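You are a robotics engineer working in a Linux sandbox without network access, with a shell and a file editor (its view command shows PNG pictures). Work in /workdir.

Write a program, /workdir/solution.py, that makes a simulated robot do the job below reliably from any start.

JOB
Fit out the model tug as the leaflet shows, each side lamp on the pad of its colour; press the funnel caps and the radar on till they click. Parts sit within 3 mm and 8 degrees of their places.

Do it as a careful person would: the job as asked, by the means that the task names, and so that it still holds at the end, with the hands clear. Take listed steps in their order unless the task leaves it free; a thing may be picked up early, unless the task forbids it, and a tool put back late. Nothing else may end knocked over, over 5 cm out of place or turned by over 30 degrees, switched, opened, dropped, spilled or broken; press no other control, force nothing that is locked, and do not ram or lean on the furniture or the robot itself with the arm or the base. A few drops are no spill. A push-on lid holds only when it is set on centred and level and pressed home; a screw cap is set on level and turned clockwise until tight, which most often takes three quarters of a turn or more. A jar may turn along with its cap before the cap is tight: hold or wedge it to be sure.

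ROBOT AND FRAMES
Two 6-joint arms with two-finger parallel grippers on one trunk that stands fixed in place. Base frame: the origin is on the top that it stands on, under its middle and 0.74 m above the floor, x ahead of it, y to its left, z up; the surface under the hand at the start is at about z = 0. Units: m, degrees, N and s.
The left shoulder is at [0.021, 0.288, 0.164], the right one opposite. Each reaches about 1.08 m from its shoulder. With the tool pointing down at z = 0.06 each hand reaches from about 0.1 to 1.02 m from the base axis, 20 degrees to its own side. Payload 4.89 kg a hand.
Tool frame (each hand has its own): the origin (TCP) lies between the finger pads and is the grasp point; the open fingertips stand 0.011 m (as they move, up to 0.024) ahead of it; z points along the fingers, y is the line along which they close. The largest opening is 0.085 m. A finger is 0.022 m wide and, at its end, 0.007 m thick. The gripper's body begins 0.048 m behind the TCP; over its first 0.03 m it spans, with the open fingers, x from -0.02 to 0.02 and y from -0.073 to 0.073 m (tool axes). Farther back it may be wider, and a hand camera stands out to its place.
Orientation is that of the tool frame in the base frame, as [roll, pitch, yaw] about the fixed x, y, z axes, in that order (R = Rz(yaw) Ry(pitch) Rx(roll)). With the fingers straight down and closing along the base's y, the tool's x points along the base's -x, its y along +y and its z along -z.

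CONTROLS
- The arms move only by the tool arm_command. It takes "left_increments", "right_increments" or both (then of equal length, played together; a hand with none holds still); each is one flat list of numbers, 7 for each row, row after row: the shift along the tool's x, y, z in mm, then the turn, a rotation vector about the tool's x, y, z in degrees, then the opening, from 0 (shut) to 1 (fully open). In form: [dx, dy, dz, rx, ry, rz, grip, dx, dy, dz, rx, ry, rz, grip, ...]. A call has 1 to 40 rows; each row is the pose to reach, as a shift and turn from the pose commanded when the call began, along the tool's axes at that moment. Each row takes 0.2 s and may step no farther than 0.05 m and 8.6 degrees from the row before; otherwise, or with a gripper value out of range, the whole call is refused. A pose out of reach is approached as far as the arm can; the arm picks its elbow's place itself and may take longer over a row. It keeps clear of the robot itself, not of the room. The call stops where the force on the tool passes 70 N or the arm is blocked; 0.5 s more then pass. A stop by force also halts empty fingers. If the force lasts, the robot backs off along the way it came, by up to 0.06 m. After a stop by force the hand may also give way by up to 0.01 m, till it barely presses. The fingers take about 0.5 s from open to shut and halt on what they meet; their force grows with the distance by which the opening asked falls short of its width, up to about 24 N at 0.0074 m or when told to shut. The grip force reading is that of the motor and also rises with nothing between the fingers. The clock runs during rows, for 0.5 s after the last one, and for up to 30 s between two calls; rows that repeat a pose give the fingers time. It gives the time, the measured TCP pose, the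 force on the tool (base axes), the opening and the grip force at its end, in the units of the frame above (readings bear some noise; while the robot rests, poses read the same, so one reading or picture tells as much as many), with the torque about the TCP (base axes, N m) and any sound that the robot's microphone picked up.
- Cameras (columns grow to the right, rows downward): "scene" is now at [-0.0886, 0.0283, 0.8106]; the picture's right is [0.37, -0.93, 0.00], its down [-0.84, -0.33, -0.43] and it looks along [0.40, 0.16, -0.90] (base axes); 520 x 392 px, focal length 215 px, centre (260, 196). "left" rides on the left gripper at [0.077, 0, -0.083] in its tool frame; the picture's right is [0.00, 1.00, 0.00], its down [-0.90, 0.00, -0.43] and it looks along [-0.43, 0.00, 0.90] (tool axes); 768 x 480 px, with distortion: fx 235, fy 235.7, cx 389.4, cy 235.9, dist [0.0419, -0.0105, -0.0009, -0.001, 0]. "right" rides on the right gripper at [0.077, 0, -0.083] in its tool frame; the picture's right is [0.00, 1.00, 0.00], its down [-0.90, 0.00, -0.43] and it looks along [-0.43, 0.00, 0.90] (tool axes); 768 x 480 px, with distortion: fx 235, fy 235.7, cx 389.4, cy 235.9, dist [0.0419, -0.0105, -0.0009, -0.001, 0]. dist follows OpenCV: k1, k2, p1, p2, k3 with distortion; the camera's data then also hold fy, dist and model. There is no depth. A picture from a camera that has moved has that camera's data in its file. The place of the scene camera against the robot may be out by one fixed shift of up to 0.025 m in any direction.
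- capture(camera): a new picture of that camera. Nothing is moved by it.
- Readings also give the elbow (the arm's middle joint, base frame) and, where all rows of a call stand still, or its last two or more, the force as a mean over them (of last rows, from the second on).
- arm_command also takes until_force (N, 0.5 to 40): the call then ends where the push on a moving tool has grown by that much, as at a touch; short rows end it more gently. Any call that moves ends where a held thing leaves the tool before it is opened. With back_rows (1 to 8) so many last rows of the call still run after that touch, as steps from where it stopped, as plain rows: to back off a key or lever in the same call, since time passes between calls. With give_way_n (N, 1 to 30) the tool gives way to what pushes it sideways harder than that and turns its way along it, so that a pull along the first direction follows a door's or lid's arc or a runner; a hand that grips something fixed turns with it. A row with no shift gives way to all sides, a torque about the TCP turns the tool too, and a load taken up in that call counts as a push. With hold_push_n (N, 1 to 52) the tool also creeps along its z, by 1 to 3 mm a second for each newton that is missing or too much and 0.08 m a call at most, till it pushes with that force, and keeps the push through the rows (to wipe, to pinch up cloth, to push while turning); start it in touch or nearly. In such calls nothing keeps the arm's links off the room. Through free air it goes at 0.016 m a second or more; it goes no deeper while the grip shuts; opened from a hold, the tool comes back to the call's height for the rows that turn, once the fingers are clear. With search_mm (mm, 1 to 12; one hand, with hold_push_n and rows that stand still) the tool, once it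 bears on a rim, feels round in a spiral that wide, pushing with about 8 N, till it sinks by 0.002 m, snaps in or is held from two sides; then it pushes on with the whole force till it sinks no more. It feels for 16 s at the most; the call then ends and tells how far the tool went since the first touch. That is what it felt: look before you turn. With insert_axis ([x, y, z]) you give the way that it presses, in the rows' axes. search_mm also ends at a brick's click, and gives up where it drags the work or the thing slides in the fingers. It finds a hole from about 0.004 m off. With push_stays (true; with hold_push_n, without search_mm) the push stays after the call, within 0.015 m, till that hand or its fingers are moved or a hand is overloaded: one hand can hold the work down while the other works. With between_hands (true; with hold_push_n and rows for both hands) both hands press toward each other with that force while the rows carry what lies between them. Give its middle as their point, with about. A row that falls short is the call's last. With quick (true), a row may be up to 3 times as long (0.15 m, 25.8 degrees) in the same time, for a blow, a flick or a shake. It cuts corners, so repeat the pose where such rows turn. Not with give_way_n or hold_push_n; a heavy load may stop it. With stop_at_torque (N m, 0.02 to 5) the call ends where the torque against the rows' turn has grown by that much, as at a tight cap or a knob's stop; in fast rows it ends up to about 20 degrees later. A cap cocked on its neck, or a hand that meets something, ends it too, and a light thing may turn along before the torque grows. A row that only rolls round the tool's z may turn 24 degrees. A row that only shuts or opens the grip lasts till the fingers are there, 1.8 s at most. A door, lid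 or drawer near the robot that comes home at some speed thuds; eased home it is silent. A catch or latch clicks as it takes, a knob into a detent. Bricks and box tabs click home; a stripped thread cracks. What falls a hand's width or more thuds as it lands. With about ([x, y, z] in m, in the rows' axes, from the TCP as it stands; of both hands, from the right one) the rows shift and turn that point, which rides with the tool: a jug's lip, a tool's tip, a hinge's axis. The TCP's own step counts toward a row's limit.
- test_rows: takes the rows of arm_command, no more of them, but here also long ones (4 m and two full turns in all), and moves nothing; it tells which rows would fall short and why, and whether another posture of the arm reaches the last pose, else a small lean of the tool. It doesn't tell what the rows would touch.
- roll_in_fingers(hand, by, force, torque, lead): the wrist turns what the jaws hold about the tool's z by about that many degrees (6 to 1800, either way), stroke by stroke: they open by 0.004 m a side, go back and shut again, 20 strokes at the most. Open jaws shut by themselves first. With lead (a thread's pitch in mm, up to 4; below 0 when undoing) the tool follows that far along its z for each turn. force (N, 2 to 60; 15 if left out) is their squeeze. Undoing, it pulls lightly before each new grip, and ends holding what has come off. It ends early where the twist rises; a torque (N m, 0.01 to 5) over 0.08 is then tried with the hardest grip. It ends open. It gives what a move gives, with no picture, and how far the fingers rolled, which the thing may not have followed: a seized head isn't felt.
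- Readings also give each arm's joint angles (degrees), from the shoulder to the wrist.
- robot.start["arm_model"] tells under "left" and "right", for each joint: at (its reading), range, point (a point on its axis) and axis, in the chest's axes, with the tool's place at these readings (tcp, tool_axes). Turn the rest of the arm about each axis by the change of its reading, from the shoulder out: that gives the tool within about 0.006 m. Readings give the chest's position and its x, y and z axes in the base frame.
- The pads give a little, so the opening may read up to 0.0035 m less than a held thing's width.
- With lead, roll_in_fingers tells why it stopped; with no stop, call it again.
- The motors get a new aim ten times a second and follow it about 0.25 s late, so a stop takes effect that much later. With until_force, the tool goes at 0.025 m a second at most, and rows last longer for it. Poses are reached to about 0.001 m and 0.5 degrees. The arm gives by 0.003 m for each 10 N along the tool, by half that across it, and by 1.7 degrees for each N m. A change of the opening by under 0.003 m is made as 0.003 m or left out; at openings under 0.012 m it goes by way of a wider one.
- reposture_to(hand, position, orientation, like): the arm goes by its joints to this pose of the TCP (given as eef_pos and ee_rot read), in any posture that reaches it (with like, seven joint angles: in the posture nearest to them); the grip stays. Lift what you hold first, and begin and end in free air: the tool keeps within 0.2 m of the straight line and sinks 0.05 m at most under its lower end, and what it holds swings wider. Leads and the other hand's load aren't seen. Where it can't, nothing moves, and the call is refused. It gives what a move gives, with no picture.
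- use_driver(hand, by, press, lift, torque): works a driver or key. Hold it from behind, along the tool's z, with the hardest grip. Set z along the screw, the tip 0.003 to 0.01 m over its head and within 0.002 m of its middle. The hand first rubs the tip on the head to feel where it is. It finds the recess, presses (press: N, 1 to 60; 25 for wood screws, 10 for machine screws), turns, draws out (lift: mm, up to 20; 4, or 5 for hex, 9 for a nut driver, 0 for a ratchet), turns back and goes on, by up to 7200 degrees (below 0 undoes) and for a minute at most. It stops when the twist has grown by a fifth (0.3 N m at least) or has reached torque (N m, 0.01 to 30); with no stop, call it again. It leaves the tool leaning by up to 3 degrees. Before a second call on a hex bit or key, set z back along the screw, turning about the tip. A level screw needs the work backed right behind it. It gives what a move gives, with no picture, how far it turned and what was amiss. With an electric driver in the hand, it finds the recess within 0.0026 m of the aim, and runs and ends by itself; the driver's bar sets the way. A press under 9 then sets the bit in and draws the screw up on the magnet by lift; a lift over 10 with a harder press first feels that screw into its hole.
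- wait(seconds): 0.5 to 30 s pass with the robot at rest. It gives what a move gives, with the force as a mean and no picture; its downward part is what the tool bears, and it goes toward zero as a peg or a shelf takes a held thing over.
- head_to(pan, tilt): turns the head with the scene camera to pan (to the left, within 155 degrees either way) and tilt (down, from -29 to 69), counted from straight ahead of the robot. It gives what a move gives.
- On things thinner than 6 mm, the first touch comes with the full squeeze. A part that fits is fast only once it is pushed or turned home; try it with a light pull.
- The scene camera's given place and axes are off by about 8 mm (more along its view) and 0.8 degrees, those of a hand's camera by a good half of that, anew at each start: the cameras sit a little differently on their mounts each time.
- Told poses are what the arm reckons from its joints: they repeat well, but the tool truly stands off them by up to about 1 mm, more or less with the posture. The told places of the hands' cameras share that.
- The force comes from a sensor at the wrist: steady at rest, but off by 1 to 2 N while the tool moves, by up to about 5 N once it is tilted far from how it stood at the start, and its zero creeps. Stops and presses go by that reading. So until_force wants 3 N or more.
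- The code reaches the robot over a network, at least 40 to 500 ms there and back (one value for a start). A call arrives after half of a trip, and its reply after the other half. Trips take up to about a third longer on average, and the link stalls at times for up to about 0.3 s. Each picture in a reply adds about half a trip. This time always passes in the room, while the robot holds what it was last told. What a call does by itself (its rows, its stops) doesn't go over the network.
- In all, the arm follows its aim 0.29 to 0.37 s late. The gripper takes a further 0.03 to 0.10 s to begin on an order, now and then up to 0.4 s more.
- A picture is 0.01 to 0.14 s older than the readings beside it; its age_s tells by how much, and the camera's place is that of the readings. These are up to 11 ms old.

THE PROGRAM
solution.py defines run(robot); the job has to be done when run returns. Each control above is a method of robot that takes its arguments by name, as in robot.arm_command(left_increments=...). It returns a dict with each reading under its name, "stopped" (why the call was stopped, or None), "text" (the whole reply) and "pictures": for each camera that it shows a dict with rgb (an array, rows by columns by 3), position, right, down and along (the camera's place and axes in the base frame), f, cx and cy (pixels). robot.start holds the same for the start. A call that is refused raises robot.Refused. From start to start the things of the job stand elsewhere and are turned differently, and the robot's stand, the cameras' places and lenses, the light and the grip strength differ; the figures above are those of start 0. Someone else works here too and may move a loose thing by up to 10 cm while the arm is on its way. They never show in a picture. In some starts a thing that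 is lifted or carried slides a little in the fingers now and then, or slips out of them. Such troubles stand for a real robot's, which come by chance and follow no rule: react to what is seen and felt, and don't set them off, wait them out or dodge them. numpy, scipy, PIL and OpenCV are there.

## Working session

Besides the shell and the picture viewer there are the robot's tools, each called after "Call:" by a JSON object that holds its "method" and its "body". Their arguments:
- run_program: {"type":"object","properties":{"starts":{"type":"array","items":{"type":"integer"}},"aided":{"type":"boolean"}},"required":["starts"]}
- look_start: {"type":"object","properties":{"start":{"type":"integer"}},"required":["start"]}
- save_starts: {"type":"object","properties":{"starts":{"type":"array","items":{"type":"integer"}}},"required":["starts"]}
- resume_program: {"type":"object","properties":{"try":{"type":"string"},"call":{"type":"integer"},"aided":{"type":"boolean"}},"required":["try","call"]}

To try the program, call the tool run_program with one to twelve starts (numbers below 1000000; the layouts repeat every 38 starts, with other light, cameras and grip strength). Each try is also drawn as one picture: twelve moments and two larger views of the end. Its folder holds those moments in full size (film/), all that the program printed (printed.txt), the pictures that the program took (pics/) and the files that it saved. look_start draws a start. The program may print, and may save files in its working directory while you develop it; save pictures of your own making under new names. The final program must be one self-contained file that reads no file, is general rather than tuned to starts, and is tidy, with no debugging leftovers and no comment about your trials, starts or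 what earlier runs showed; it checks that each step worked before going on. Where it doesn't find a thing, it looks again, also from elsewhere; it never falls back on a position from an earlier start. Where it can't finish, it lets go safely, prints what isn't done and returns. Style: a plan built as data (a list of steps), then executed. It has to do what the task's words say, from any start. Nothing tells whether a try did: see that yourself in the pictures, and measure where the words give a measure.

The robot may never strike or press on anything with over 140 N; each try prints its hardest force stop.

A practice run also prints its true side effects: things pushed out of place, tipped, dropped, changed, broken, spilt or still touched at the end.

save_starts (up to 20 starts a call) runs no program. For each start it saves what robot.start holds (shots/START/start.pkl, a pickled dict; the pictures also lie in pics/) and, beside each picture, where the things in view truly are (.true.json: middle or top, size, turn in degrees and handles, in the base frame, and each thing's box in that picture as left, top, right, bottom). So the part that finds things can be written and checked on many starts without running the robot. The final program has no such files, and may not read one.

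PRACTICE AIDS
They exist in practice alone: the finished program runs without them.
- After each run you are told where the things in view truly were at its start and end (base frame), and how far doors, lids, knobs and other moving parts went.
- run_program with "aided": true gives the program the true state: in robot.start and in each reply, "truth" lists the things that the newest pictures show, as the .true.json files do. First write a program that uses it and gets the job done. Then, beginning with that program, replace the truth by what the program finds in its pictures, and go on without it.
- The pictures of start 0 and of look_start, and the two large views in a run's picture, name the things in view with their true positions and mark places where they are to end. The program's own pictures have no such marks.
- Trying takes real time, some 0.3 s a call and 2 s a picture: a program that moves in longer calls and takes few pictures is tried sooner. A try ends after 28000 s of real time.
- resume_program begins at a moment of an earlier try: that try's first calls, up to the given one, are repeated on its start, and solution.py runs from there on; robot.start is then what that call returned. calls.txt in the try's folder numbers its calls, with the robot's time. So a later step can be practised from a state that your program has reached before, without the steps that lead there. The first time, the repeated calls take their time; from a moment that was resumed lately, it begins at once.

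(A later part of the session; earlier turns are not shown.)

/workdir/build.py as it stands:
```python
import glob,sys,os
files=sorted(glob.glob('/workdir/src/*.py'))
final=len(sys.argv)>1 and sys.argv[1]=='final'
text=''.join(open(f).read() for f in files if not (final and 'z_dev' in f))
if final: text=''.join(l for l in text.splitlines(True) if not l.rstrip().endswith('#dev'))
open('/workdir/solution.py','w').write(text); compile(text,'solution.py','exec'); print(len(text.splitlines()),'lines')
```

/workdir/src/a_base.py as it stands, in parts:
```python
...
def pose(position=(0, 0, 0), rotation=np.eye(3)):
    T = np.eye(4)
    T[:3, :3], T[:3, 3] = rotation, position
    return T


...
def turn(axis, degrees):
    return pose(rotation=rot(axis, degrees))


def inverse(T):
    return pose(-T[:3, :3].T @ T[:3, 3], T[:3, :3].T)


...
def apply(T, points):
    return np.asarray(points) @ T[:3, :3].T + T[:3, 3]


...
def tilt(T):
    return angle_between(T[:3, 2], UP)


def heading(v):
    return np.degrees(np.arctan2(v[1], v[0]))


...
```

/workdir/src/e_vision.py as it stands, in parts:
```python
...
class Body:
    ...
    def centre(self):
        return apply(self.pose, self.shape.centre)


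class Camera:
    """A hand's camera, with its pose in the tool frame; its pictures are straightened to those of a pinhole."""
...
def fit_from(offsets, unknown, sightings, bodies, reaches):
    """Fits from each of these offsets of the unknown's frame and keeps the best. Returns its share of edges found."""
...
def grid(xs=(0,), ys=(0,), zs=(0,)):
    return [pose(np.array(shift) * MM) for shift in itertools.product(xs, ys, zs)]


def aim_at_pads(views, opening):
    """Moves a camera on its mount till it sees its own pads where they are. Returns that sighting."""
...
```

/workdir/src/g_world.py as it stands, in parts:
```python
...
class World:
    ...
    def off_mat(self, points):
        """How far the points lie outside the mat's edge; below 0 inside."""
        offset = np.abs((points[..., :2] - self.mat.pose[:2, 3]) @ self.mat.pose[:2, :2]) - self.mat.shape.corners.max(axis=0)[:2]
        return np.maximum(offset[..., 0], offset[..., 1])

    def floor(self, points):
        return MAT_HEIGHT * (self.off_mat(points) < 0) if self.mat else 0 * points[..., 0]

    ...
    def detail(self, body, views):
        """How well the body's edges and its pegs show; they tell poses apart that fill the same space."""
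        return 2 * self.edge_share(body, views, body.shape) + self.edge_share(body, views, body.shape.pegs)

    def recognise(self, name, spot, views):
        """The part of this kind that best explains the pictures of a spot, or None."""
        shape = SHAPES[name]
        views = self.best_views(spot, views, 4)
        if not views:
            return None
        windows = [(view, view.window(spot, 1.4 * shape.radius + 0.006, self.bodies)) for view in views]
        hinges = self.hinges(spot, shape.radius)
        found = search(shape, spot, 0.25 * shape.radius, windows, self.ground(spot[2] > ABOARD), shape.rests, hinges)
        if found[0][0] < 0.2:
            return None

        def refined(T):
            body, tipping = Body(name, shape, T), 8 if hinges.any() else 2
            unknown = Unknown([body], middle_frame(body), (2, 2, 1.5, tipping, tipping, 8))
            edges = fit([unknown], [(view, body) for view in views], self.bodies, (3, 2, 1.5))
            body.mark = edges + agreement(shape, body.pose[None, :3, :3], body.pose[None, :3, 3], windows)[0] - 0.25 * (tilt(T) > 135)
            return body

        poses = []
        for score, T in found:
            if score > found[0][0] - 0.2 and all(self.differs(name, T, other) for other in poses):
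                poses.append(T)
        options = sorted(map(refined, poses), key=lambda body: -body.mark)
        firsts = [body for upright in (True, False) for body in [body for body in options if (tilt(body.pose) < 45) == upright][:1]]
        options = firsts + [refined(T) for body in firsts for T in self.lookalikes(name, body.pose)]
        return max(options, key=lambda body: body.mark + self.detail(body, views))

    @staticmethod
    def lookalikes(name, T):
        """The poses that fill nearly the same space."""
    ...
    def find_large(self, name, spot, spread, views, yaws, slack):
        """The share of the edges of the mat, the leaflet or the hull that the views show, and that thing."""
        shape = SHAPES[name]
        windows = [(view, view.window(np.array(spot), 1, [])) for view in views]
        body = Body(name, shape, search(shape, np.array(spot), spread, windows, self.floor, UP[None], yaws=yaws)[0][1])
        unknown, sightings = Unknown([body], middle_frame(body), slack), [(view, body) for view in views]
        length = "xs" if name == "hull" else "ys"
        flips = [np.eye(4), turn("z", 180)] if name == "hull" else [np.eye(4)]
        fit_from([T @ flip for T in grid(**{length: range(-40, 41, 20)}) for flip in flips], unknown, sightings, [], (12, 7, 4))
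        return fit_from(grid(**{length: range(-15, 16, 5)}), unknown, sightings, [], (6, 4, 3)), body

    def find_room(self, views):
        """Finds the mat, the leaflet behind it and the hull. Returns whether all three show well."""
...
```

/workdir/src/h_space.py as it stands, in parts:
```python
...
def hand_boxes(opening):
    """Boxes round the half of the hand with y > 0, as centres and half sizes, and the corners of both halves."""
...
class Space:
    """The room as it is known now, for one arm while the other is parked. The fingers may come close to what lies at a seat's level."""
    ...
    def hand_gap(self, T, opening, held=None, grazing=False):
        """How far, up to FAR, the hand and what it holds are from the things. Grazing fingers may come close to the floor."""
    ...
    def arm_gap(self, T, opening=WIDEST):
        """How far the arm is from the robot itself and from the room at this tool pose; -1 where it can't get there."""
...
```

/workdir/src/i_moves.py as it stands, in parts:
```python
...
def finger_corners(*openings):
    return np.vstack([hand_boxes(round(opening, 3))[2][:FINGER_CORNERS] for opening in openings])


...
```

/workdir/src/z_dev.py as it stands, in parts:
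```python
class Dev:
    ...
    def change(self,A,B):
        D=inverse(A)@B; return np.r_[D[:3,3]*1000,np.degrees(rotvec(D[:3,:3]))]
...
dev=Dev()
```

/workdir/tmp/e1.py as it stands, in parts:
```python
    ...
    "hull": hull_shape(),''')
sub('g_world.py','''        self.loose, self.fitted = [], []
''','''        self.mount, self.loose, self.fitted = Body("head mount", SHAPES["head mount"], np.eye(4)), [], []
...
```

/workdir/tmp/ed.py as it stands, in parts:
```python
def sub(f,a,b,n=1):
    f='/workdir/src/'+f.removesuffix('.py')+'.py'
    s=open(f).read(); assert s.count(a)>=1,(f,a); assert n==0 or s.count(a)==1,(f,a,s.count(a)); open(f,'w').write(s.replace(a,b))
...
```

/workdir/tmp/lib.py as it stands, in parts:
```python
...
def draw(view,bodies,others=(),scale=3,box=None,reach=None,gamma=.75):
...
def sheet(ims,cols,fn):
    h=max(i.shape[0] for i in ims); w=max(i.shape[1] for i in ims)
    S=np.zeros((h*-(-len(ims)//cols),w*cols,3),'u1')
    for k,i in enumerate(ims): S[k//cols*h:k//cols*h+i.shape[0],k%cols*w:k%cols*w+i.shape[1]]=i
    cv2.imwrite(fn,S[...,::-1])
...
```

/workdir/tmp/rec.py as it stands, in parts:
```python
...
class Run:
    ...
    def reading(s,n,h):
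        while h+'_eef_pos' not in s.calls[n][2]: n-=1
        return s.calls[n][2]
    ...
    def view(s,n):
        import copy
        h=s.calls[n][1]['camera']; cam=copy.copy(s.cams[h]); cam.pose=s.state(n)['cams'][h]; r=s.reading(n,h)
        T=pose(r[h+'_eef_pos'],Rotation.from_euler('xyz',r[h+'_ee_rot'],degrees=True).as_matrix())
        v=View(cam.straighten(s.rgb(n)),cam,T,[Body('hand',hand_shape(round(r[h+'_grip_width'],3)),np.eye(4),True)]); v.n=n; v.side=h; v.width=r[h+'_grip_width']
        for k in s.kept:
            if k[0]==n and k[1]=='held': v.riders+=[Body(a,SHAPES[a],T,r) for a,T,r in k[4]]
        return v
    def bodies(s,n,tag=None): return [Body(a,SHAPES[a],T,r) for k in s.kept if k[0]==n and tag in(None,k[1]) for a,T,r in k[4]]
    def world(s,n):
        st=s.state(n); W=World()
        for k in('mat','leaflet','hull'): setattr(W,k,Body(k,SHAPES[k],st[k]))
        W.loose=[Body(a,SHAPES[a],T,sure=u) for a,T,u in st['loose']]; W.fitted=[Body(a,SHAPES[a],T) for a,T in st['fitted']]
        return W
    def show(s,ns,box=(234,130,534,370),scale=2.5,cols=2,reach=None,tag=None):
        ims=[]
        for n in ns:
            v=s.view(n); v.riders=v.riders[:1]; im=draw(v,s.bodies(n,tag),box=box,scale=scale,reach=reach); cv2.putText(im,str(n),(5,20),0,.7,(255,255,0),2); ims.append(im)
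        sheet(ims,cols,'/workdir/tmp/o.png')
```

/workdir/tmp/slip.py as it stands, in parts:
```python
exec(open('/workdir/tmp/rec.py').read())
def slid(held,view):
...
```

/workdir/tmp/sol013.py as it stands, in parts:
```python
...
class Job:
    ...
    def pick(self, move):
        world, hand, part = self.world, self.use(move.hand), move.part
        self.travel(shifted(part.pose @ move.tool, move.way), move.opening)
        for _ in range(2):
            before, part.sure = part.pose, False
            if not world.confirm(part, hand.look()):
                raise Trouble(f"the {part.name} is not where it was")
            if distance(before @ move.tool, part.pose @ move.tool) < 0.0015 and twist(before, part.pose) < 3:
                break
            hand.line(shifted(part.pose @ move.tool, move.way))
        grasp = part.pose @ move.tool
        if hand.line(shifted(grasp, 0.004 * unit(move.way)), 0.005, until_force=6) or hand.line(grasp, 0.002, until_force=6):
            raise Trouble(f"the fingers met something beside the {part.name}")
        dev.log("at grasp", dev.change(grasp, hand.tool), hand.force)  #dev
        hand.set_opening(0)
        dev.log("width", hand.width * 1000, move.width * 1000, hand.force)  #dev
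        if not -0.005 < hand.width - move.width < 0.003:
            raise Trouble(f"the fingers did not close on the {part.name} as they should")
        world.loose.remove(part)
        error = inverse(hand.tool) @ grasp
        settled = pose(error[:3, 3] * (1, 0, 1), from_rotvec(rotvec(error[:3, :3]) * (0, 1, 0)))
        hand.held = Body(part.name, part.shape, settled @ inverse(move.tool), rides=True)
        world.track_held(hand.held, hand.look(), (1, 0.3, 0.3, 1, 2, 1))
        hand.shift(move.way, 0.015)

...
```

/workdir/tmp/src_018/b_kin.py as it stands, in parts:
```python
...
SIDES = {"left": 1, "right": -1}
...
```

```bash
cd /workdir; cat tmp/rec.py tmp/t.py tmp/rests.py tmp/lg.sh; cat src/z_dev.py; ls runs | tail -30
```

```text
exec(open('/workdir/tmp/lib.py').read())
from PIL import Image
class Run:
    def __init__(s,name):
        s.dir=sorted(glob.glob(f'/workdir/runs/{name}*' if name[-1]!='/' else f'/workdir/runs/{name[:-1]}'))[0]; s.calls,s.kept,s.states=pickle.load(open(s.dir+'/record.pkl','rb'))
        s.cams={}
        for h in SIDES:
            p=dict(s.calls[0][2]['pictures'][h]); p['rgb']=np.zeros((480,768,3)); s.cams[h]=Camera(p,np.eye(4))
    def rgb(s,n):
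        files=sorted((f for f in glob.glob(s.dir+'/pics/*.png') if '/000_' not in f),key=lambda f:int(os.path.basename(f).split('_')[0]))
        return np.array(Image.open(files[sum(c[0]=='capture' for c in s.calls[:n])]).convert('RGB'))
    def reading(s,n,h):
        while h+'_eef_pos' not in s.calls[n][2]: n-=1
        return s.calls[n][2]
    def state(s,n): return s.states[max([k for k in s.states if s.states[k]['n']<=n] or [min(s.states)])]
    def view(s,n):
        import copy
        h=s.calls[n][1]['camera']; cam=copy.copy(s.cams[h]); cam.pose=s.state(n)['cams'][h]; r=s.reading(n,h)
        T=pose(r[h+'_eef_pos'],Rotation.from_euler('xyz',r[h+'_ee_rot'],degrees=True).as_matrix())
        v=View(cam.straighten(s.rgb(n)),cam,T,[Body('hand',hand_shape(round(r[h+'_grip_width'],3)),np.eye(4),True)]); v.n=n; v.side=h; v.width=r[h+'_grip_width']
        for k in s.kept:
            if k[0]==n and k[1]=='held': v.riders+=[Body(a,SHAPES[a],T,r) for a,T,r in k[4]]
        return v
    def bodies(s,n,tag=None): return [Body(a,SHAPES[a],T,r) for k in s.kept if k[0]==n and tag in(None,k[1]) for a,T,r in k[4]]
    def world(s,n):
        st=s.state(n); W=World()
        for k in('mat','leaflet','hull'): setattr(W,k,Body(k,SHAPES[k],st[k]))
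        W.loose=[Body(a,SHAPES[a],T,sure=u) for a,T,u in st['loose']]; W.fitted=[Body(a,SHAPES[a],T) for a,T in st['fitted']]
        return W
    def show(s,ns,box=(234,130,534,370),scale=2.5,cols=2,reach=None,tag=None):
        ims=[]
        for n in ns:
            v=s.view(n); v.riders=v.riders[:1]; im=draw(v,s.bodies(n,tag),box=box,scale=scale,reach=reach); cv2.putText(im,str(n),(5,20),0,.7,(255,255,0),2); ims.append(im)
        sheet(ims,cols,'/workdir/tmp/o.png')
exec(open('tmp/rec.py').read())
R=Run('020_start135'); W=R.world(205); ns=[n for n in range(200,210) if R.calls[n][0]=='capture']; V=[R.view(n) for n in ns]
d=[b for b in W.loose if b.name=='deckhouse'][0]; W.loose.remove(d); ims=[]
for T in (d.pose,*W.lookalikes('deckhouse',d.pose)):
    b=Body('deckhouse',d.shape,T); e=fit([Unknown([b],middle_frame(b),(2,2,1.5,8,8,8))],[(v,b) for v in V],W.bodies,(3,2,1.5))
    print(heading(b.pose[:3,0]),e,W.mark(b,V),W.edge_share(b,V,b.shape),W.edge_share(b,V,b.shape.pegs)); ims+=[draw(v,[b],scale=400,gamma=.6) for v in V]
for k in range(3):
    b=W.recognise('deckhouse',d.centre,V); print(heading(b.pose[:3,0]),b.mark)
sheet(ims,3,'tmp/o.png')
__name__='x'
exec(open('tmp/plan2.py').read())
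W0=world('020_start132'); 
for name in sys.argv[1:] or KIT:
    sh=SHAPES[name]; ups=[]
    for u in sh.rests:
        key=(round(angle_between(u,UP)/6),0 if name in ROUND else round(abs(heading(u))/25) if name not in TWO_WAY else round(min(abs(heading(u)),180-abs(heading(u)))/25))
        if key not in [k for k,_ in ups]: ups.append((key,u))
    out=''
    for key,u in ups[1:]:
        res=[]
        for yaw in(0,60,180):
            W=copy.copy(W0); Rm=upright_turns(u[None],[0])[0]; Rm=rot('z',yaw+180-heading(Rm[:,2]))@Rm
            b=Body(name,sh,shifted(at_rest(sh,Rm),(.38,-.2,.008))); W.loose=[b]; P=Planner(W,None,[]); seq=''
            for k in range(3):
                P=Planner(W,None,[]); m=P.stand_up(b)
                if m: seq+=f'{m.cost:.1f}'; break
                m=P.shift(b)
                if not m: seq+='NONE'; break
                seq+='s'; b.pose=m.goal
            res.append(seq)
        out+=f" [{angle_between(u,UP):.0f},{heading(u):.0f}: {' '.join(res)}]"
    print(name,out,flush=True)
#!/bin/bash
# lg.sh RUN from to : log lines without the routine ones
awk -v a=${2:-0} -v b=${3:-99999} '$1>=a && $1<=b' /workdir/runs/$1/log.txt | grep -v -E "${4:- (held|hull|settled|width|at grasp|lined up|confirm|STEP) }" | cut -c1-${W:-190}


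class Dev:
    """Recorder for practice runs."""
    def __init__(self): self.calls=[]; self.kept=[]; self.quiet=False; self.clock=0; self.truth=None; self.lines=None; self.states={}; self.replay=None; self.n=0
    def wrap(self, robot):
        import time
        dev=self; self.lines=open('log.txt' if not self.replay else '/workdir/tmp/replay.txt','w',buffering=1); self.time=time
        class R:
            start=robot.start; Refused=robot.Refused
            def __getattr__(s,name):
                def call(**kw):
                    dev.n+=1
                    try: r=getattr(robot,name)(**kw)
                    except robot.Refused as e:
                        dev.calls.append((name,kw,str(e))); raise
                    dev.clock=r.get('clock',dev.clock); dev.truth=r.get('truth') or dev.truth
                    dev.calls.append((name,kw,dev.light(r)))
                    if r.get('stopped') and 'asked' not in r['stopped'] or 'heard' in r['text'] or 'out of reach' in r['text'] or 'leant' in r['text']: dev.log('REPLY',r['stopped'],[l for l in r['text'].split('\n') if not l.startswith(('left_','right_','chest','head ','clock','left joints','right joints'))])
                    return r
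                return call
        self.truth=robot.start.get('truth'); self.calls.append(('start',{},self.light(robot.start)))
        return R()
    def light(self,r):
        r=dict(r)
        if r.get('pictures'): r['pictures']={k:{a:b for a,b in p.items() if a!='rgb'} for k,p in r['pictures'].items()}
        return r
    def log(self,*a):
        def f(v):
            if isinstance(v,(float,np.floating)): return f'{v:.2f}'
            if isinstance(v,np.ndarray): return '['+' '.join(f'{x:.1f}' for x in v.ravel())+']'
            return str(v)
        if self.lines: self.lines.write(f'{self.n} {self.clock:.0f}s '+' '.join(map(f,a))+'\n')
    def change(self,A,B):
        D=inverse(A)@B; return np.r_[D[:3,3]*1000,np.degrees(rotvec(D[:3,:3]))]
    def describe(self,m):
        T=m.part.pose@m.tool; G=m.goal@m.tool
        return f"{'final' if m.final else 'aside'} {m.hand} at {(m.part.centre*1000).round()} w{m.width*1000:.0f} tilt{tilt(m.part.pose):.0f} lean{180-tilt(T):.0f}>{180-tilt(G):.0f} sure={m.part.sure} cost{m.cost:.1f}"
    def keep(self,tag,view,bodies,before=None):
        self.kept.append((self.n,tag,view.tool,view.camera.pose,[(b.name,b.pose,b.rides) for b in bodies],before))
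    def surveyed(self,job):
        w=job.world; self.log('survey',self.time.process_time(),'missing',w.missing(),'hull',w.hull.centre*1000,heading(w.hull.pose[:3,0]),tilt(w.hull.pose),' '.join(f'{b.name}:{b.mark:.2f}' for b in w.loose if b.mark<.8))
    def text(self): return [l for l in self.calls[-1][2]['text'].split('\n') if not l.startswith(('left_','right_','chest','head ','clock','left joints','right joints'))]
    def seated(self,job,place,offset): pass
    def checkpoint(self,job,number):
        import pickle,resource
        w=job.world; self.log('STEP',number,PLAN[number].part if number<len(PLAN) else '','cpu',self.time.process_time(),'MB',resource.getrusage(0).ru_maxrss//1024)
        self.states[number]=dict(n=self.n,mat=w.mat.pose,leaflet=w.leaflet.pose,hull=w.hull.pose,marks=[b.mark for b in w.loose],loose=[(b.name,b.pose,b.sure) for b in w.loose],fitted=[(b.name,b.pose) for b in w.fitted],
            cams={n:h.camera.pose for n,h in job.hands.items()},hand=job.hand and job.hand.name,opening={n:h.opening for n,h in job.hands.items()})
        pickle.dump((self.calls,self.kept,self.states),open('record.pkl','wb'))
    def finish(self,job): self.checkpoint(job,99)


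dev=Dev()
015_start44
016_start0
017_start42
017_start44
017_start53
018_start0
018_start11
018_start12
018_start13
018_start2
018_start20
018_start25
018_start3
018_start33
018_start5
018_start8
018_start9
019_start11
020_start125
020_start128
020_start130
020_start132
020_start133
020_start135
020_start138
020_start141
020_start143
020_start148
020_start149
020_start150
```

```bash
cd /workdir; export OMP_NUM_THREADS=1; cp -r src tmp/src_020; cat > tmp/t.py <<'E'
exec(open('tmp/rec.py').read())
R=Run('020_start135'); W=R.world(205); ns=[n for n in range(200,210) if R.calls[n][0]=='capture']; V=[R.view(n) for n in ns]
d=[b for b in W.loose if b.name=='deckhouse'][0]; W.loose.remove(d); ims=[]
old=World.detail
def det(s,b,v):
    r=old(s,b,v); print('   opt',round(heading(b.pose[:3,0])),round(tilt(b.pose),1),(b.centre*1000).round(1),round(b.mark,2),round(r,2)); return r
World.detail=det
for k in range(5):
    b=W.recognise('deckhouse',d.centre,V); print(heading(b.pose[:3,0]),b.mark)
E
time python3 tmp/t.py; tmp/lg.sh 020_start135 190 260
```

```text
   opt 101 5.7 [241.  403.8  25.1] 1.08 0.49
   opt -79 171.6 [242.8 401.1  22.1] 0.61 0.18
   opt -78 6.3 [240.6 405.4  24.9] 1.14 0.64
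   opt 101 172.7 [241.6 402.9  18.3] 0.73 0.32
-78.33851248938664 1.1365486433811145
   opt 102 6.2 [240.6 405.3  24.8] 1.2 0.94
   opt -78 175.1 [241.9 404.2  19.6] 0.68 0.23
   opt -78 6.3 [240.6 405.4  24.8] 1.14 0.64
   opt 102 173.6 [240.6 404.4  16. ] 1.0 0.88
101.5516985416865 1.2012126148347906
   opt -78 6.3 [240.6 405.4  24.9] 1.15 0.65
   opt -79 168.1 [243.4 404.   21.7] 0.69 0.28
   opt 102 6.3 [240.6 405.4  24.8] 1.23 0.99
   opt 102 170.6 [242.4 404.2  19.7] 0.72 0.36
101.65213362366244 1.22671611083807
   opt -78 6.1 [240.6 405.2  24.9] 1.11 0.59
   opt -79 170.9 [243.  400.6  23.1] 0.62 0.2
   opt 102 6.3 [240.6 405.4  24.8] 1.23 0.99
   opt 101 171.8 [242.5 401.5  21.2] 0.63 0.17
101.65357687168462 1.2268361279181201
   opt 102 6.3 [240.6 405.4  24.9] 1.23 1.0
   opt -79 165.9 [245.2 399.4  24. ] 0.63 0.23
   opt -78 6.3 [240.6 405.4  24.9] 1.14 0.64
   opt 101 166.3 [245.  400.   23.6] 0.64 0.24
101.65379934944286 1.22546550025261
196 423s lowered [-0.0 0.1 0.4]
199 426s sits winch 0.80 0.81 [0.0 0.1 0.0 0.0 -0.3 0.2] [149.3 69.5 94.6 78.7]
199 426s move deckhouse final right at [241. 405.  25.] w58 tilt6 lean6>12 sure=False cost0.8
209 458s inspect deckhouse 1.14 [0.5 0.0 -0.6 -0.3 -0.5 179.8] 6.32
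209 458s move deckhouse final right at [241. 405.  25.] w58 tilt6 lean19>25 sure=True cost0.4
224 487s lowered [0.1 0.4 0.7]
227 491s sits deckhouse 1.23 1.14 [-0.2 0.1 -0.1 -0.1 0.5 -179.8] [196.0 225.0]
233 501s sits deckhouse 1.22 1.14 [-0.1 -0.0 0.1 -0.1 0.2 -179.8] [185.2 216.1]
239 511s inspect deckhouse 1.23 [-0.0 0.1 -0.1 -0.0 0.1 -179.9] 0.14
239 511s move deckhouse final right at [267.  24.  92.] w58 tilt0 lean0>0 sure=True cost0.1
254 541s lowered [0.2 -0.1 8.1]
259 548s lowered [-0.1 -0.1 8.2]
real	0m1.755s
user	0m1.653s
sys	0m0.108s
```

```bash
cd /workdir; grep -h " sits " runs/020*/log.txt | awk '{n=$4; i=5; if ($5 ~ /^[a-z]/) {n=n" "$5; i=6}; print n, $i, $(i+1)}' | python3 -c "
import sys,collections,numpy as np
d=collections.defaultdict(list)
for l in sys.stdin:
    p=l.split(); d[' '.join(p[:-2])].append((float(p[-2]),float(p[-1])))
for k,v in d.items():
    v=np.array(v); print(k,len(v),'mark pct',np.percentile(v[:,0],[0,5,25,50,100]).round(2),'found',np.percentile(v[:,1],[0,50,100]).round(2))
"; tmp/lg.sh 020_start133 440 480 ' STEP '
```

```text
bollard 112 mark pct [0.59 0.71 0.83 0.97 1.41] found [0.78 1.16 1.32]
capstan 28 mark pct [0.84 1.16 1.23 1.25 1.42] found [1.11 1.25 1.29]
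work boat 28 mark pct [0.5  0.58 0.9  0.97 1.09] found [0.67 0.94 1.  ]
winch 29 mark pct [0.37 0.49 0.63 0.7  0.99] found [0.6  0.79 0.9 ]
deckhouse 14 mark pct [1.12 1.18 1.33 1.38 1.48] found [1.13 1.23 1.33]
funnel 27 mark pct [0.74 0.78 0.82 0.88 1.31] found [0.85 1.08 1.15]
wheelhouse 16 mark pct [0.15 0.38 0.58 0.74 0.88] found [0.74 1.14 1.21]
funnel cap 52 mark pct [0.58 0.65 0.86 0.96 1.14] found [0.98 1.14 1.27]
roof 11 mark pct [0.97 0.98 1.02 1.11 1.22] found [1.06 1.18 1.26]
searchlight 24 mark pct [0.67 0.69 0.83 0.92 1.24] found [0.88 1.04 1.18]
green lamp 24 mark pct [0.73 0.75 0.82 0.9  1.12] found [0.73 1.12 1.19]
red lamp 23 mark pct [0.15 0.23 0.51 0.64 0.91] found [0.88 1.01 1.1 ]
mast 11 mark pct [0.82 0.84 0.9  0.95 1.11] found [1.01 1.13 1.25]
radar 24 mark pct [0.88 0.89 0.92 1.04 1.25] found [0.97 1.14 1.21]
441 796s lowered [-0.0 -0.1 0.3]
444 800s hull 0.22 [-0.4 -0.1 0.4 -0.1 0.0 0.0]
444 800s sits mast 0.86 1.08 [-0.0 -0.1 -0.0 -0.1 -0.0 -1.2] []
444 800s move radar aside right at [ 486. -268.    7.] w38 tilt90 lean35>55 sure=False cost2.5
450 813s inspect radar 1.12 [0.6 0.1 0.0 -0.1 -0.1 179.8] 89.86
450 813s move radar aside right at [ 486. -268.    8.] w38 tilt90 lean35>55 sure=True cost2.3
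453 820s confirm 0.85 1.12 [0.0 0.2 0.1 0.3 -0.6 0.4]
455 824s TROUBLE the fingers met something on the way to the radar
456 826s move radar aside left at [ 486. -268.    8.] w38 tilt89 lean34>55 sure=False cost2.6
462 836s inspect radar 1.12 [0.1 -0.2 -0.5 0.9 0.7 179.5] 89.84
462 836s move radar aside left at [ 487. -268.    8.] w38 tilt90 lean35>55 sure=True cost2.7
470 855s confirm 0.90 1.12 [-0.1 -0.1 0.0 -0.1 0.1 0.3]
472 860s TROUBLE the fingers met something on the way to the radar
473 862s move radar aside left at [ 487. -268.    8.] w39 tilt90 lean0>0 sure=False cost-0.1
480 876s inspect radar 1.13 [0.1 0.4 0.4 0.3 0.2 -0.3] 89.63
480 876s move radar aside left at [ 486. -268.    8.] w39 tilt90 lean0>0 sure=True cost-0.1
```

```bash
cd /workdir; export OMP_NUM_THREADS=1; cat > tmp/t.py <<'E'
exec(open('tmp/rec.py').read())
R=Run('020_start133')
for ns,h in (((453,454,455),'right'),((470,471,472),'left')):
  b=R.bodies(ns[0],'confirm')[0]; W=R.world(ns[0]); print('radar',b.centre.round(4),b.pose[:3,2].round(2),b.pose[:3,1].round(2),'off mat',W.off_mat(apply(b.pose,b.shape.corners)).min(),W.off_mat(b.centre))
  for n in ns:
    c=R.calls[n]; r=R.reading(n,h)
    T=pose(r[h+'_eef_pos'],Rotation.from_euler('xyz',r[h+'_ee_rot'],degrees=True).as_matrix())
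    C=apply(T,finger_corners(r[h+'_grip_width']))
    k=np.argmin(C[:,2]-W.floor(C))
    print(n,c[0],r[h+'_eef_pos'],r[h+'_contact_force'],r[h+'_grip_width'],c[2].get('stopped'),'lowest',C[k].round(4),W.off_mat(C[k]).round(4), 'tip off', W.off_mat(C[np.argsort(C[:,2])[:8]]).round(4))
R.show([453,470],scale=3,tag='confirm',box=(234,100,534,340))
E
python3 tmp/t.py; grep -n -A3 -i "radar" runs/020_start133/*.txt | grep -v "log.txt\|printed" | head
```

```text
radar [ 0.49 -0.27  0.01] [-1.    0.05  0.01] [-0.05 -0.98 -0.19] off mat 0.009196726025352958 0.020193243241393183
453 capture [0.4735, -0.267, 0.0818] [1.2, -2.6, -0.2] 0.0562 None lowest [ 0.48 -0.23  0.06] 0.0136 tip off [0.01 0.01 0.01 0.01 0.01 0.01 0.01 0.01]
454 arm_command [0.4738, -0.2676, 0.031] [0.9, -2.6, 0.6] 0.0562 None lowest [ 0.48 -0.23  0.01] 0.0138 tip off [0.01 0.01 0.01 0.01 0.01 0.01 0.01 0.01]
455 arm_command [0.4739, -0.2672, 0.0299] [1.2, -3.0, 1.4] 0.0562 stopped in row 3 (right hand): the force on the tool changed by as much as was asked; the commanded pose now lies on the row's line, as far along as the tool got lowest [ 0.48 -0.23  0.01] 0.0138 tip off [0.01 0.01 0.01 0.01 0.01 0.01 0.01 0.01]
radar [ 0.49 -0.27  0.01] [-1.    0.05  0.  ] [0.05 0.98 0.19] off mat 0.009752576261736118 0.020646469343443413
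470 capture [0.4732, -0.2675, 0.0801] [-1.6, -0.5, -1.8] 0.0551 None lowest [ 0.48 -0.3   0.06] 0.0102 tip off [0.01 0.01 0.01 0.01 0.01 0.01 0.01 0.01]
471 arm_command [0.4729, -0.2674, 0.0306] [-1.5, 0.7, 0.3] 0.0551 None lowest [ 0.48 -0.23  0.01] 0.013 tip off [0.01 0.01 0.01 0.01 0.01 0.01 0.01 0.01]
472 arm_command [0.4729, -0.2682, 0.0301] [-2.4, 0.3, -0.7] 0.0551 stopped in row 3 (left hand): the force on the tool changed by as much as was asked; the commanded pose now lies on the row's line, as far along as the tool got lowest [ 0.48 -0.23  0.01] 0.0131 tip off [0.01 0.01 0.01 0.01 0.01 0.01 0.01 0.01]
--
--
--
--
--
--
--
```

View /workdir/tmp/o.png

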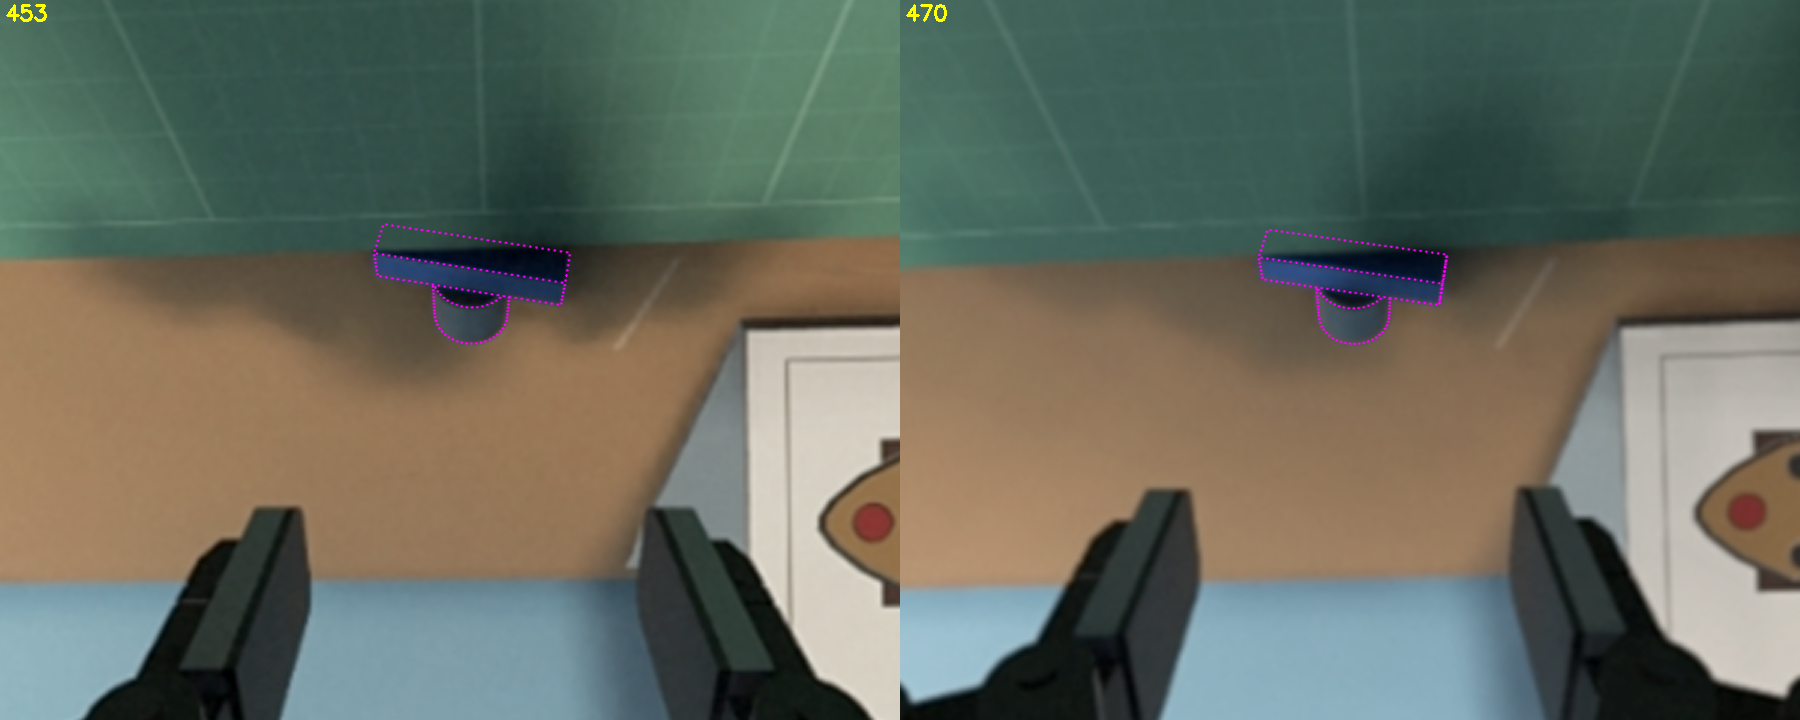

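```bash
cd /workdir; export OMP_NUM_THREADS=1; cat > tmp/t.py <<'E'
exec(open('tmp/rec.py').read())
R=Run('020_start133')
for ns,h in (((455,),'right'),((472,),'left')):
  b=R.bodies(ns[0]-2,'confirm')[0]; W=R.world(ns[0])
  for n in ns:
    c=R.calls[n]; r=R.reading(n,h)
    T=pose(r[h+'_eef_pos'],Rotation.from_euler('xyz',r[h+'_ee_rot'],degrees=True).as_matrix())
    C=apply(T,finger_corners(r[h+'_grip_width']))
    k=np.argmin(C[:,2]-W.floor(C))
    print(n,c[1],r[h+'_torque'],r[h+'_contact_force'],R.reading(n-1,h)[h+'_torque'],'lowest',C[k]*1000,'axes',T[:3,:3])
    A=apply(T,hand_boxes(.056)[2]); print(np.sort(A[:,2])[:12]*1000)
    S=Space(W,SIDES[h],[x for x in W.loose if x.name=='radar'][0]); print('gap',S.hand_gap(T,.056,grazing=True)*1000,S.arm_gap(T,.056)*1000, W.hull.centre*1000)
    P=apply(inverse(T),S.points); ce,ha,_=hand_boxes(.056); Q=P.copy(); Q[:,1]=abs(Q[:,1]); d=np.linalg.norm(np.maximum(abs(Q[:,None]-ce)-ha,0),axis=2); i,j=np.unravel_index(d.argmin(),d.shape); print(d.min()*1000,j,P[i]*1000,S.points[i]*1000)
E
python3 tmp/t.py; ls runs/020_start133/film
```

```text
455 {'right_increments': [0.7492581930536035, 0.008853149679965977, 1.1028651593284478, 0.0, 0.0, 0.0, 0.6541176470588235, 1.498516386107207, 0.01770629935995971, 2.2057303186568955, 0.0, 0.0, 0.0, 0.6541176470588235, 2.2477745791608106, 0.026559449039953442, 3.3085954779853433, -1.2216305082895672e-14, -5.811346890607342e-15, -6.6331894624610075e-16, 0.6541176470588235], 'until_force': 6} [0.31, 0.11, 0.27] [1.2, -3.0, 1.4] [0.31, 0.14, 0.24] lowest [ 479.8  -232.2     8.15] axes [[-0.82  0.04  0.57]
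 [ 0.03  1.   -0.04]
 [-0.57 -0.01 -0.82]]
[ 8.15  8.25  8.79  8.89  8.97  9.07  9.61  9.71 10.62 10.72 11.44 11.54]
gap 15.0 46.34064229381334 [215.53  20.1   44.48]
32.73088041144312 2 [-14.93  64.42  36.62] [ 509.77 -204.58    7.41]
472 {'left_increments': [0.7595681522524211, 0.005848211812875537, 1.095810110502804, 0.0, 0.0, 0.0, 0.6541176470588235, 1.5191363045048978, 0.011696423625723318, 2.1916202210055524, 0.0, 0.0, 0.0, 0.6541176470588235, 2.2787044567574855, 0.017544635438543343, 3.2874303315083564, 0.0, 0.0, 0.0, 0.6541176470588235], 'until_force': 6} [0.04, -0.42, 0.07] [-2.4, 0.3, -0.7] [-0.04, -0.39, 0.03] lowest [ 479.11 -233.69    8.28] axes [[-0.82  0.04  0.57]
 [ 0.03  1.   -0.04]
 [-0.58 -0.01 -0.82]]
[ 8.45  8.53  9.05  9.14  9.17  9.26  9.78  9.86 10.9  10.99 11.63 11.71]
gap 15.0 80.87203424914804 [215.53  20.1   44.48]
34.114189075619656 2 [-15.19  65.46  37.5 ] [ 509.77 -204.58    7.41]
00_0s.png
01_60s.png
02_145s.png
03_229s.png
04_358s.png
05_552s.png
06_757s.png
07_988s.png
08_1228s.png
09_1536s.png
10_1896s.png
11_2283s.png
```

```bash
cd /workdir; export OMP_NUM_THREADS=1; cat > tmp/t.py <<'E'
exec(open('tmp/rec.py').read())
R=Run('020_start133'); W=R.world(453)
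ns=[n for n in range(1,60) if R.calls[n][0]=='capture']
ims=[draw(R.view(n),[W.mat,W.leaflet],box=(0,0,768,480),scale=1.1) for n in (ns[4],ns[13],447 if R.calls[447][0]=='capture' else 446,453)]
sheet(ims,2,'tmp/o.png')
for d in sorted(glob.glob('runs/020*')):
    R=Run(os.path.basename(d)+'/'); W=R.world(100); print(d[-3:],(W.mat.pose[:3,3]*1000).round(1),round(heading(W.mat.pose[:3,0]),1),(inverse(W.mat.pose)@W.leaflet.pose)[:3,3]*1000)
E
python3 tmp/t.py
```

```text
125 [284.4  55.3  -0.1] -0.0 [182.21 -10.48   0.6 ]
128 [334.4 -45.2  -0.1] 0.1 [167.81   3.77   1.19]
130 [334.1  54.6  -0. ] -0.0 [181.4   12.65  -0.73]
132 [334.6  55.   -0.1] 0.1 [173.72  20.52   1.06]
133 [326.    5.1  -0.1] 0.0 [181.58   0.36   1.16]
135 [334.    5.5  -0. ] -0.0 [173.57  -0.74  -0.69]
138 [333.9 -46.1  -0.1] 0.0 [173.05   0.97   1.21]
141 [334.4   5.4  -0. ] 0.0 [179.81   5.28  -1.26]
143 [334.3  55.4  -0. ] -0.1 [173.54 -17.49   0.53]
148 [318.2  64.   -0. ] 0.6 [175.11 -27.47  -1.7 ]
149 [334.4  55.4  -0.1] -0.0 [172.16 -53.56   0.73]
150 [334.7 105.4  -0. ] -0.0 [177.38 -38.43   0.75]
```

View /workdir/tmp/o.png

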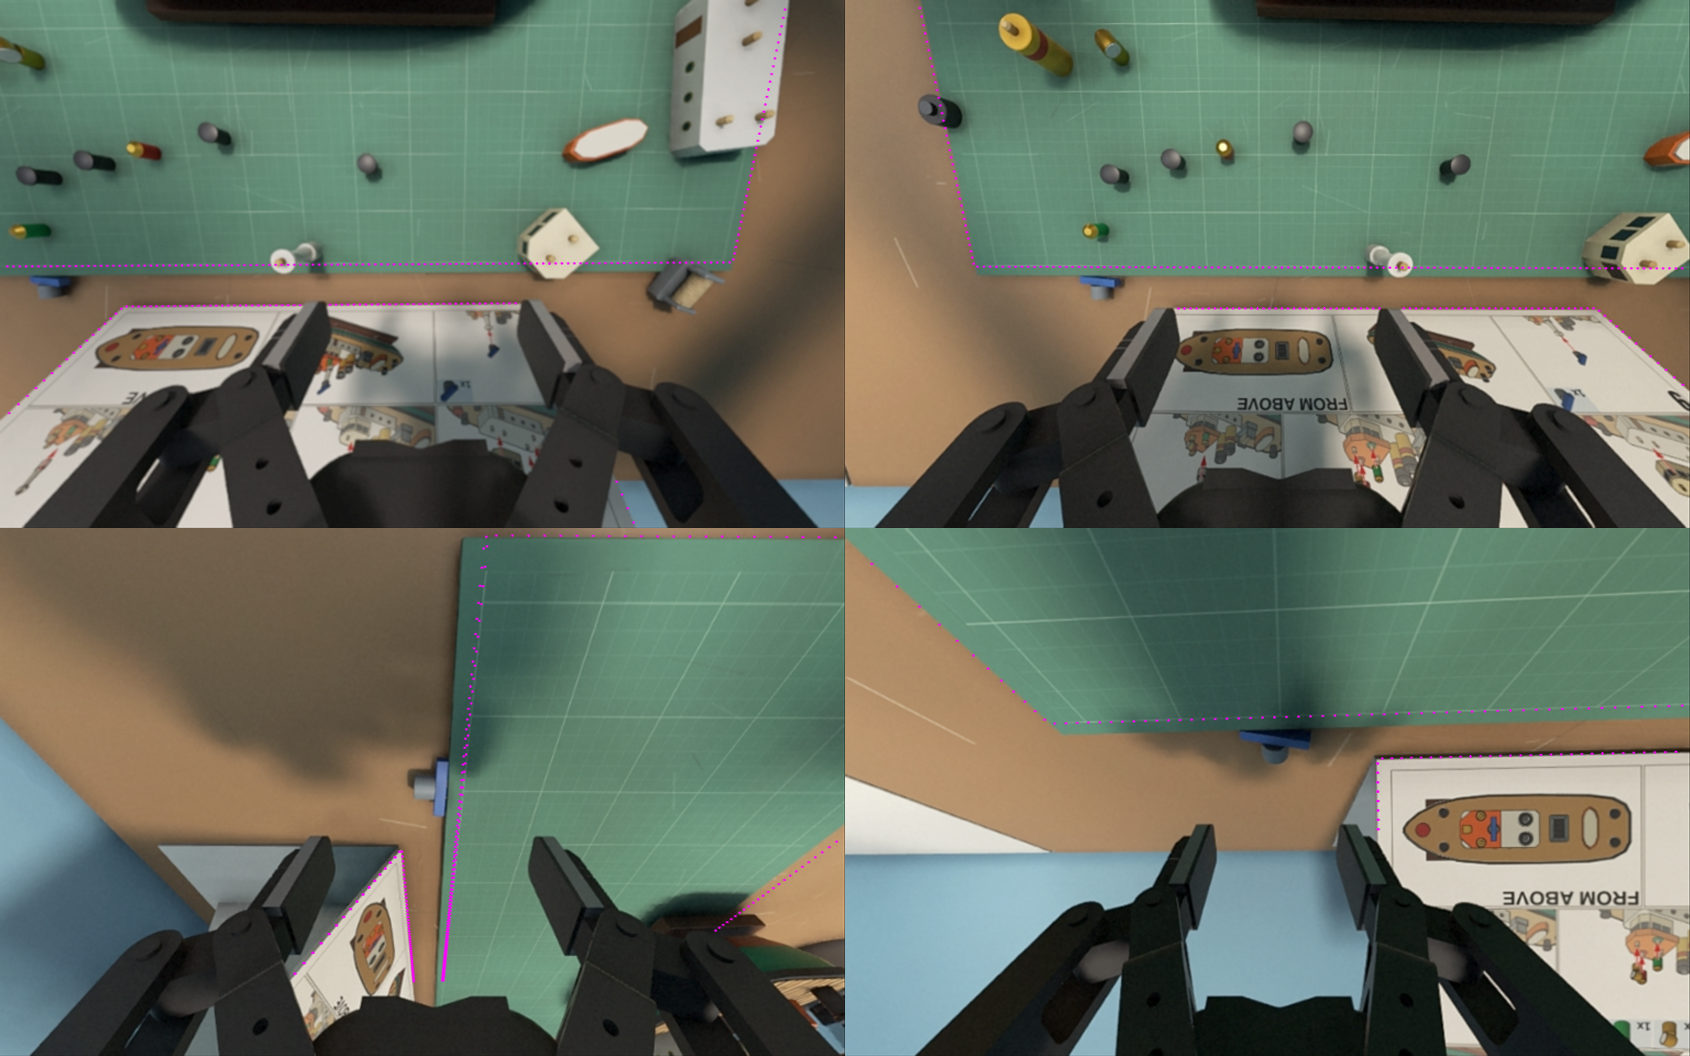

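```bash
cd /workdir; export OMP_NUM_THREADS=1; cat > tmp/e.py <<'E'
exec(open('/workdir/tmp/ed.py').read())
sub('g_world.py','''        length = "xs" if name == "hull" else "ys"
        flips = [np.eye(4), turn("z", 180)] if name == "hull" else [np.eye(4)]
        fit_from([T @ flip for T in grid(**{length: range(-40, 41, 20)}) for flip in flips], unknown, sightings, [], (12, 7, 4))
        return fit_from(grid(**{length: range(-15, 16, 5)}), unknown, sightings, [], (6, 4, 3)), body
''','''        length, breadth = ("xs", "ys") if name == "hull" else ("ys", "xs")
        flips = [np.eye(4), turn("z", 180)] if name == "hull" else [np.eye(4)]
        fit_from([T @ flip for T in grid(**{length: range(-40, 41, 20)}) for flip in flips], unknown, sightings, [], (12, 7, 4))
        fit_from(grid(**{breadth: range(-24, 25, 8)}), unknown, sightings, [], (6, 4, 3))
        return fit_from(grid(**{length: range(-15, 16, 5)}), unknown, sightings, [], (6, 4, 3)), body
''',1)
sub('g_world.py','''        options = firsts + [refined(T) for body in firsts for T in self.lookalikes(name, body.pose)]
        return max(options, key=lambda body: body.mark + self.detail(body, views))
''','''        for _ in range(2):
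            options = firsts + [refined(T) for body in firsts for T in self.lookalikes(name, body.pose)]
            firsts = [max(options, key=lambda body: body.mark + self.detail(body, views))]
        return firsts[0]
''',1)
E
cat tmp/ed.py; python3 tmp/e.py; python3 build.py; cat > tmp/room.py <<'E'
exec(open('/workdir/tmp/rec.py').read())
import time
for d in sys.argv[1:]:
    R=Run(d+'/'); n0=R.states[0]['n']; ns=[n for n in range(1,n0+1) if R.calls[n][0]=='capture']; V=[R.view(n) for n in ns]
    for h in SIDES:
        r=R.calls[0][2]; T=pose(r[h+'_eef_pos'],Rotation.from_euler('xyz',r[h+'_ee_rot'],degrees=True).as_matrix())
        p=dict(r['pictures'][h]); p['rgb']=np.zeros((480,768,3)); cam=Camera(p,T)
        for v in V:
            if v.side==h: v.camera=cam
    k=len(V)-18 if len(V)>=20 else 2; k=max(2,k//2*2)
    for h in SIDES: aim_at_pads([v for v in V[k:] if v.side==h],V[k].width)
    W=World(); t=time.time(); ok=W.find_room(V[:k]+V[k:][::2]); W0=R.world(n0)
    print(d[-3:],len(V),ok,(W.mat.pose[:2,3]*1000).round(1),round(heading(W.mat.pose[:3,0]),1),'was',(W0.mat.pose[:2,3]*1000).round(1),'leaf',((inverse(W.mat.pose)@W.leaflet.pose)[:2,3]*1000).round(),round(heading(W.leaflet.pose[:3,0]),1),'was',((inverse(W.mat.pose)@W0.leaflet.pose)[:2,3]*1000).round(),'hull',dev.change(W0.hull.pose,W.hull.pose).round(1),round(time.time()-t),flush=True)
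E
(python3 tmp/room.py 020_start{125,128,130,132,133,135} > tmp/a.txt 2>&1 &  python3 tmp/room.py 020_start{138,141,143,148,149,150} > tmp/b.txt 2>&1; wait); cat tmp/a.txt tmp/b.txt
```

```text
def sub(f,a,b,n=1):
    f='/workdir/src/'+f.removesuffix('.py')+'.py'
    s=open(f).read(); assert s.count(a)>=1,(f,a); assert n==0 or s.count(a)==1,(f,a,s.count(a)); open(f,'w').write(s.replace(a,b))
def cut(f,a,b,new):
    f='/workdir/src/'+f.removesuffix('.py')+'.py'
    s=open(f).read(); i=s.index(a); j=s.index(b,i+1) if b else len(s); open(f,'w').write(s[:i]+new+s[j:])
2046 lines
125 20 True [285.3  55. ] 0.0 was [284.4  55.3] leaf [181. -10.] 1.7 was [181. -10.] hull [-0.1  2.1 -0.7  1.5  0.   0.1] 5
128 20 True [333.9 -44.5] 0.2 was [334.4 -45.2] leaf [168.   3.] -2.7 was [168.   3.] hull [-0.5 -0.1 -0.6  0.6  0.3 -0.1] 5
130 20 True [335.1  46.8] -0.1 was [334.1  54.6] leaf [180.  21.] -0.5 was [180.  21.] hull [ 1.   1.5  0.2  2.3  0.1 -0.8] 5
132 20 True [334.1  53.4] 0.0 was [334.6  55. ] leaf [174.  22.] -2.8 was [174.  22.] hull [ 0.2  0.1 -0.1  0.6  0.  -0.2] 5
133 20 True [333.9   4.7] 0.1 was [326.    5.1] leaf [174.   0.] 0.2 was [174.   0.] hull [-0.6  0.6  0.1 -0.  -0.  -0.1] 5
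135 20 True [333.2   3.4] -0.1 was [334.    5.5] leaf [175.   1.] -0.3 was [174.   2.] hull [-0.   0.3 -0.3  0.8  0.3 -0.1] 5
138 20 True [333.6 -44.8] 0.1 was [333.9 -46.1] leaf [173.  -1.] -0.0 was [173.  -0.] hull [ 0.  -0.  -0.4  0.5  0.1 -0.1] 5
141 20 True [333.4   5. ] 0.1 was [334.4   5.4] leaf [185.   6.] -0.5 was [181.   5.] hull [-0.3  2.7 -0.9  2.6  0.4  0.1] 5
143 20 True [333.6  54.4] 0.0 was [334.3  55.4] leaf [175. -17.] 0.2 was [174. -17.] hull [-0.  -1.  -0.4  1.1  0.2  0. ] 5
148 20 True [317.9  65.5] 0.7 was [318.2  64. ] leaf [175. -29.] 1.0 was [175. -29.] hull [-0.4 -1.8  0.6 -1.1 -0.2 -0. ] 5
149 20 True [334.6  55.3] -0.0 was [334.4  55.4] leaf [172. -53.] -0.9 was [172. -53.] hull [ 0.1  0.2 -0.2  0.2 -0.1  0. ] 5
150 20 True [334.1 104. ] 0.0 was [334.7 105.4] leaf [178. -37.] 1.5 was [178. -37.] hull [ 0.6  0.1  0.2  0.6 -0.1 -0.2] 5
```

```bash
cd /workdir; export OMP_NUM_THREADS=1; cat > tmp/t.py <<'E'
exec(open('tmp/rec.py').read())
ims=[]
for s in (148,130,141):
    R=Run(f'020_start{s}'); W=R.world(100)
    ns=[n for n in range(1,60) if R.calls[n][0]=='capture']
    ims+=[draw(R.view(n),[W.mat,W.leaflet],box=(0,0,768,400),scale=1.1) for n in (ns[5],ns[14])]
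sheet(ims,2,'tmp/o.png')
E
python3 tmp/t.py
```

```text
(no output)
```

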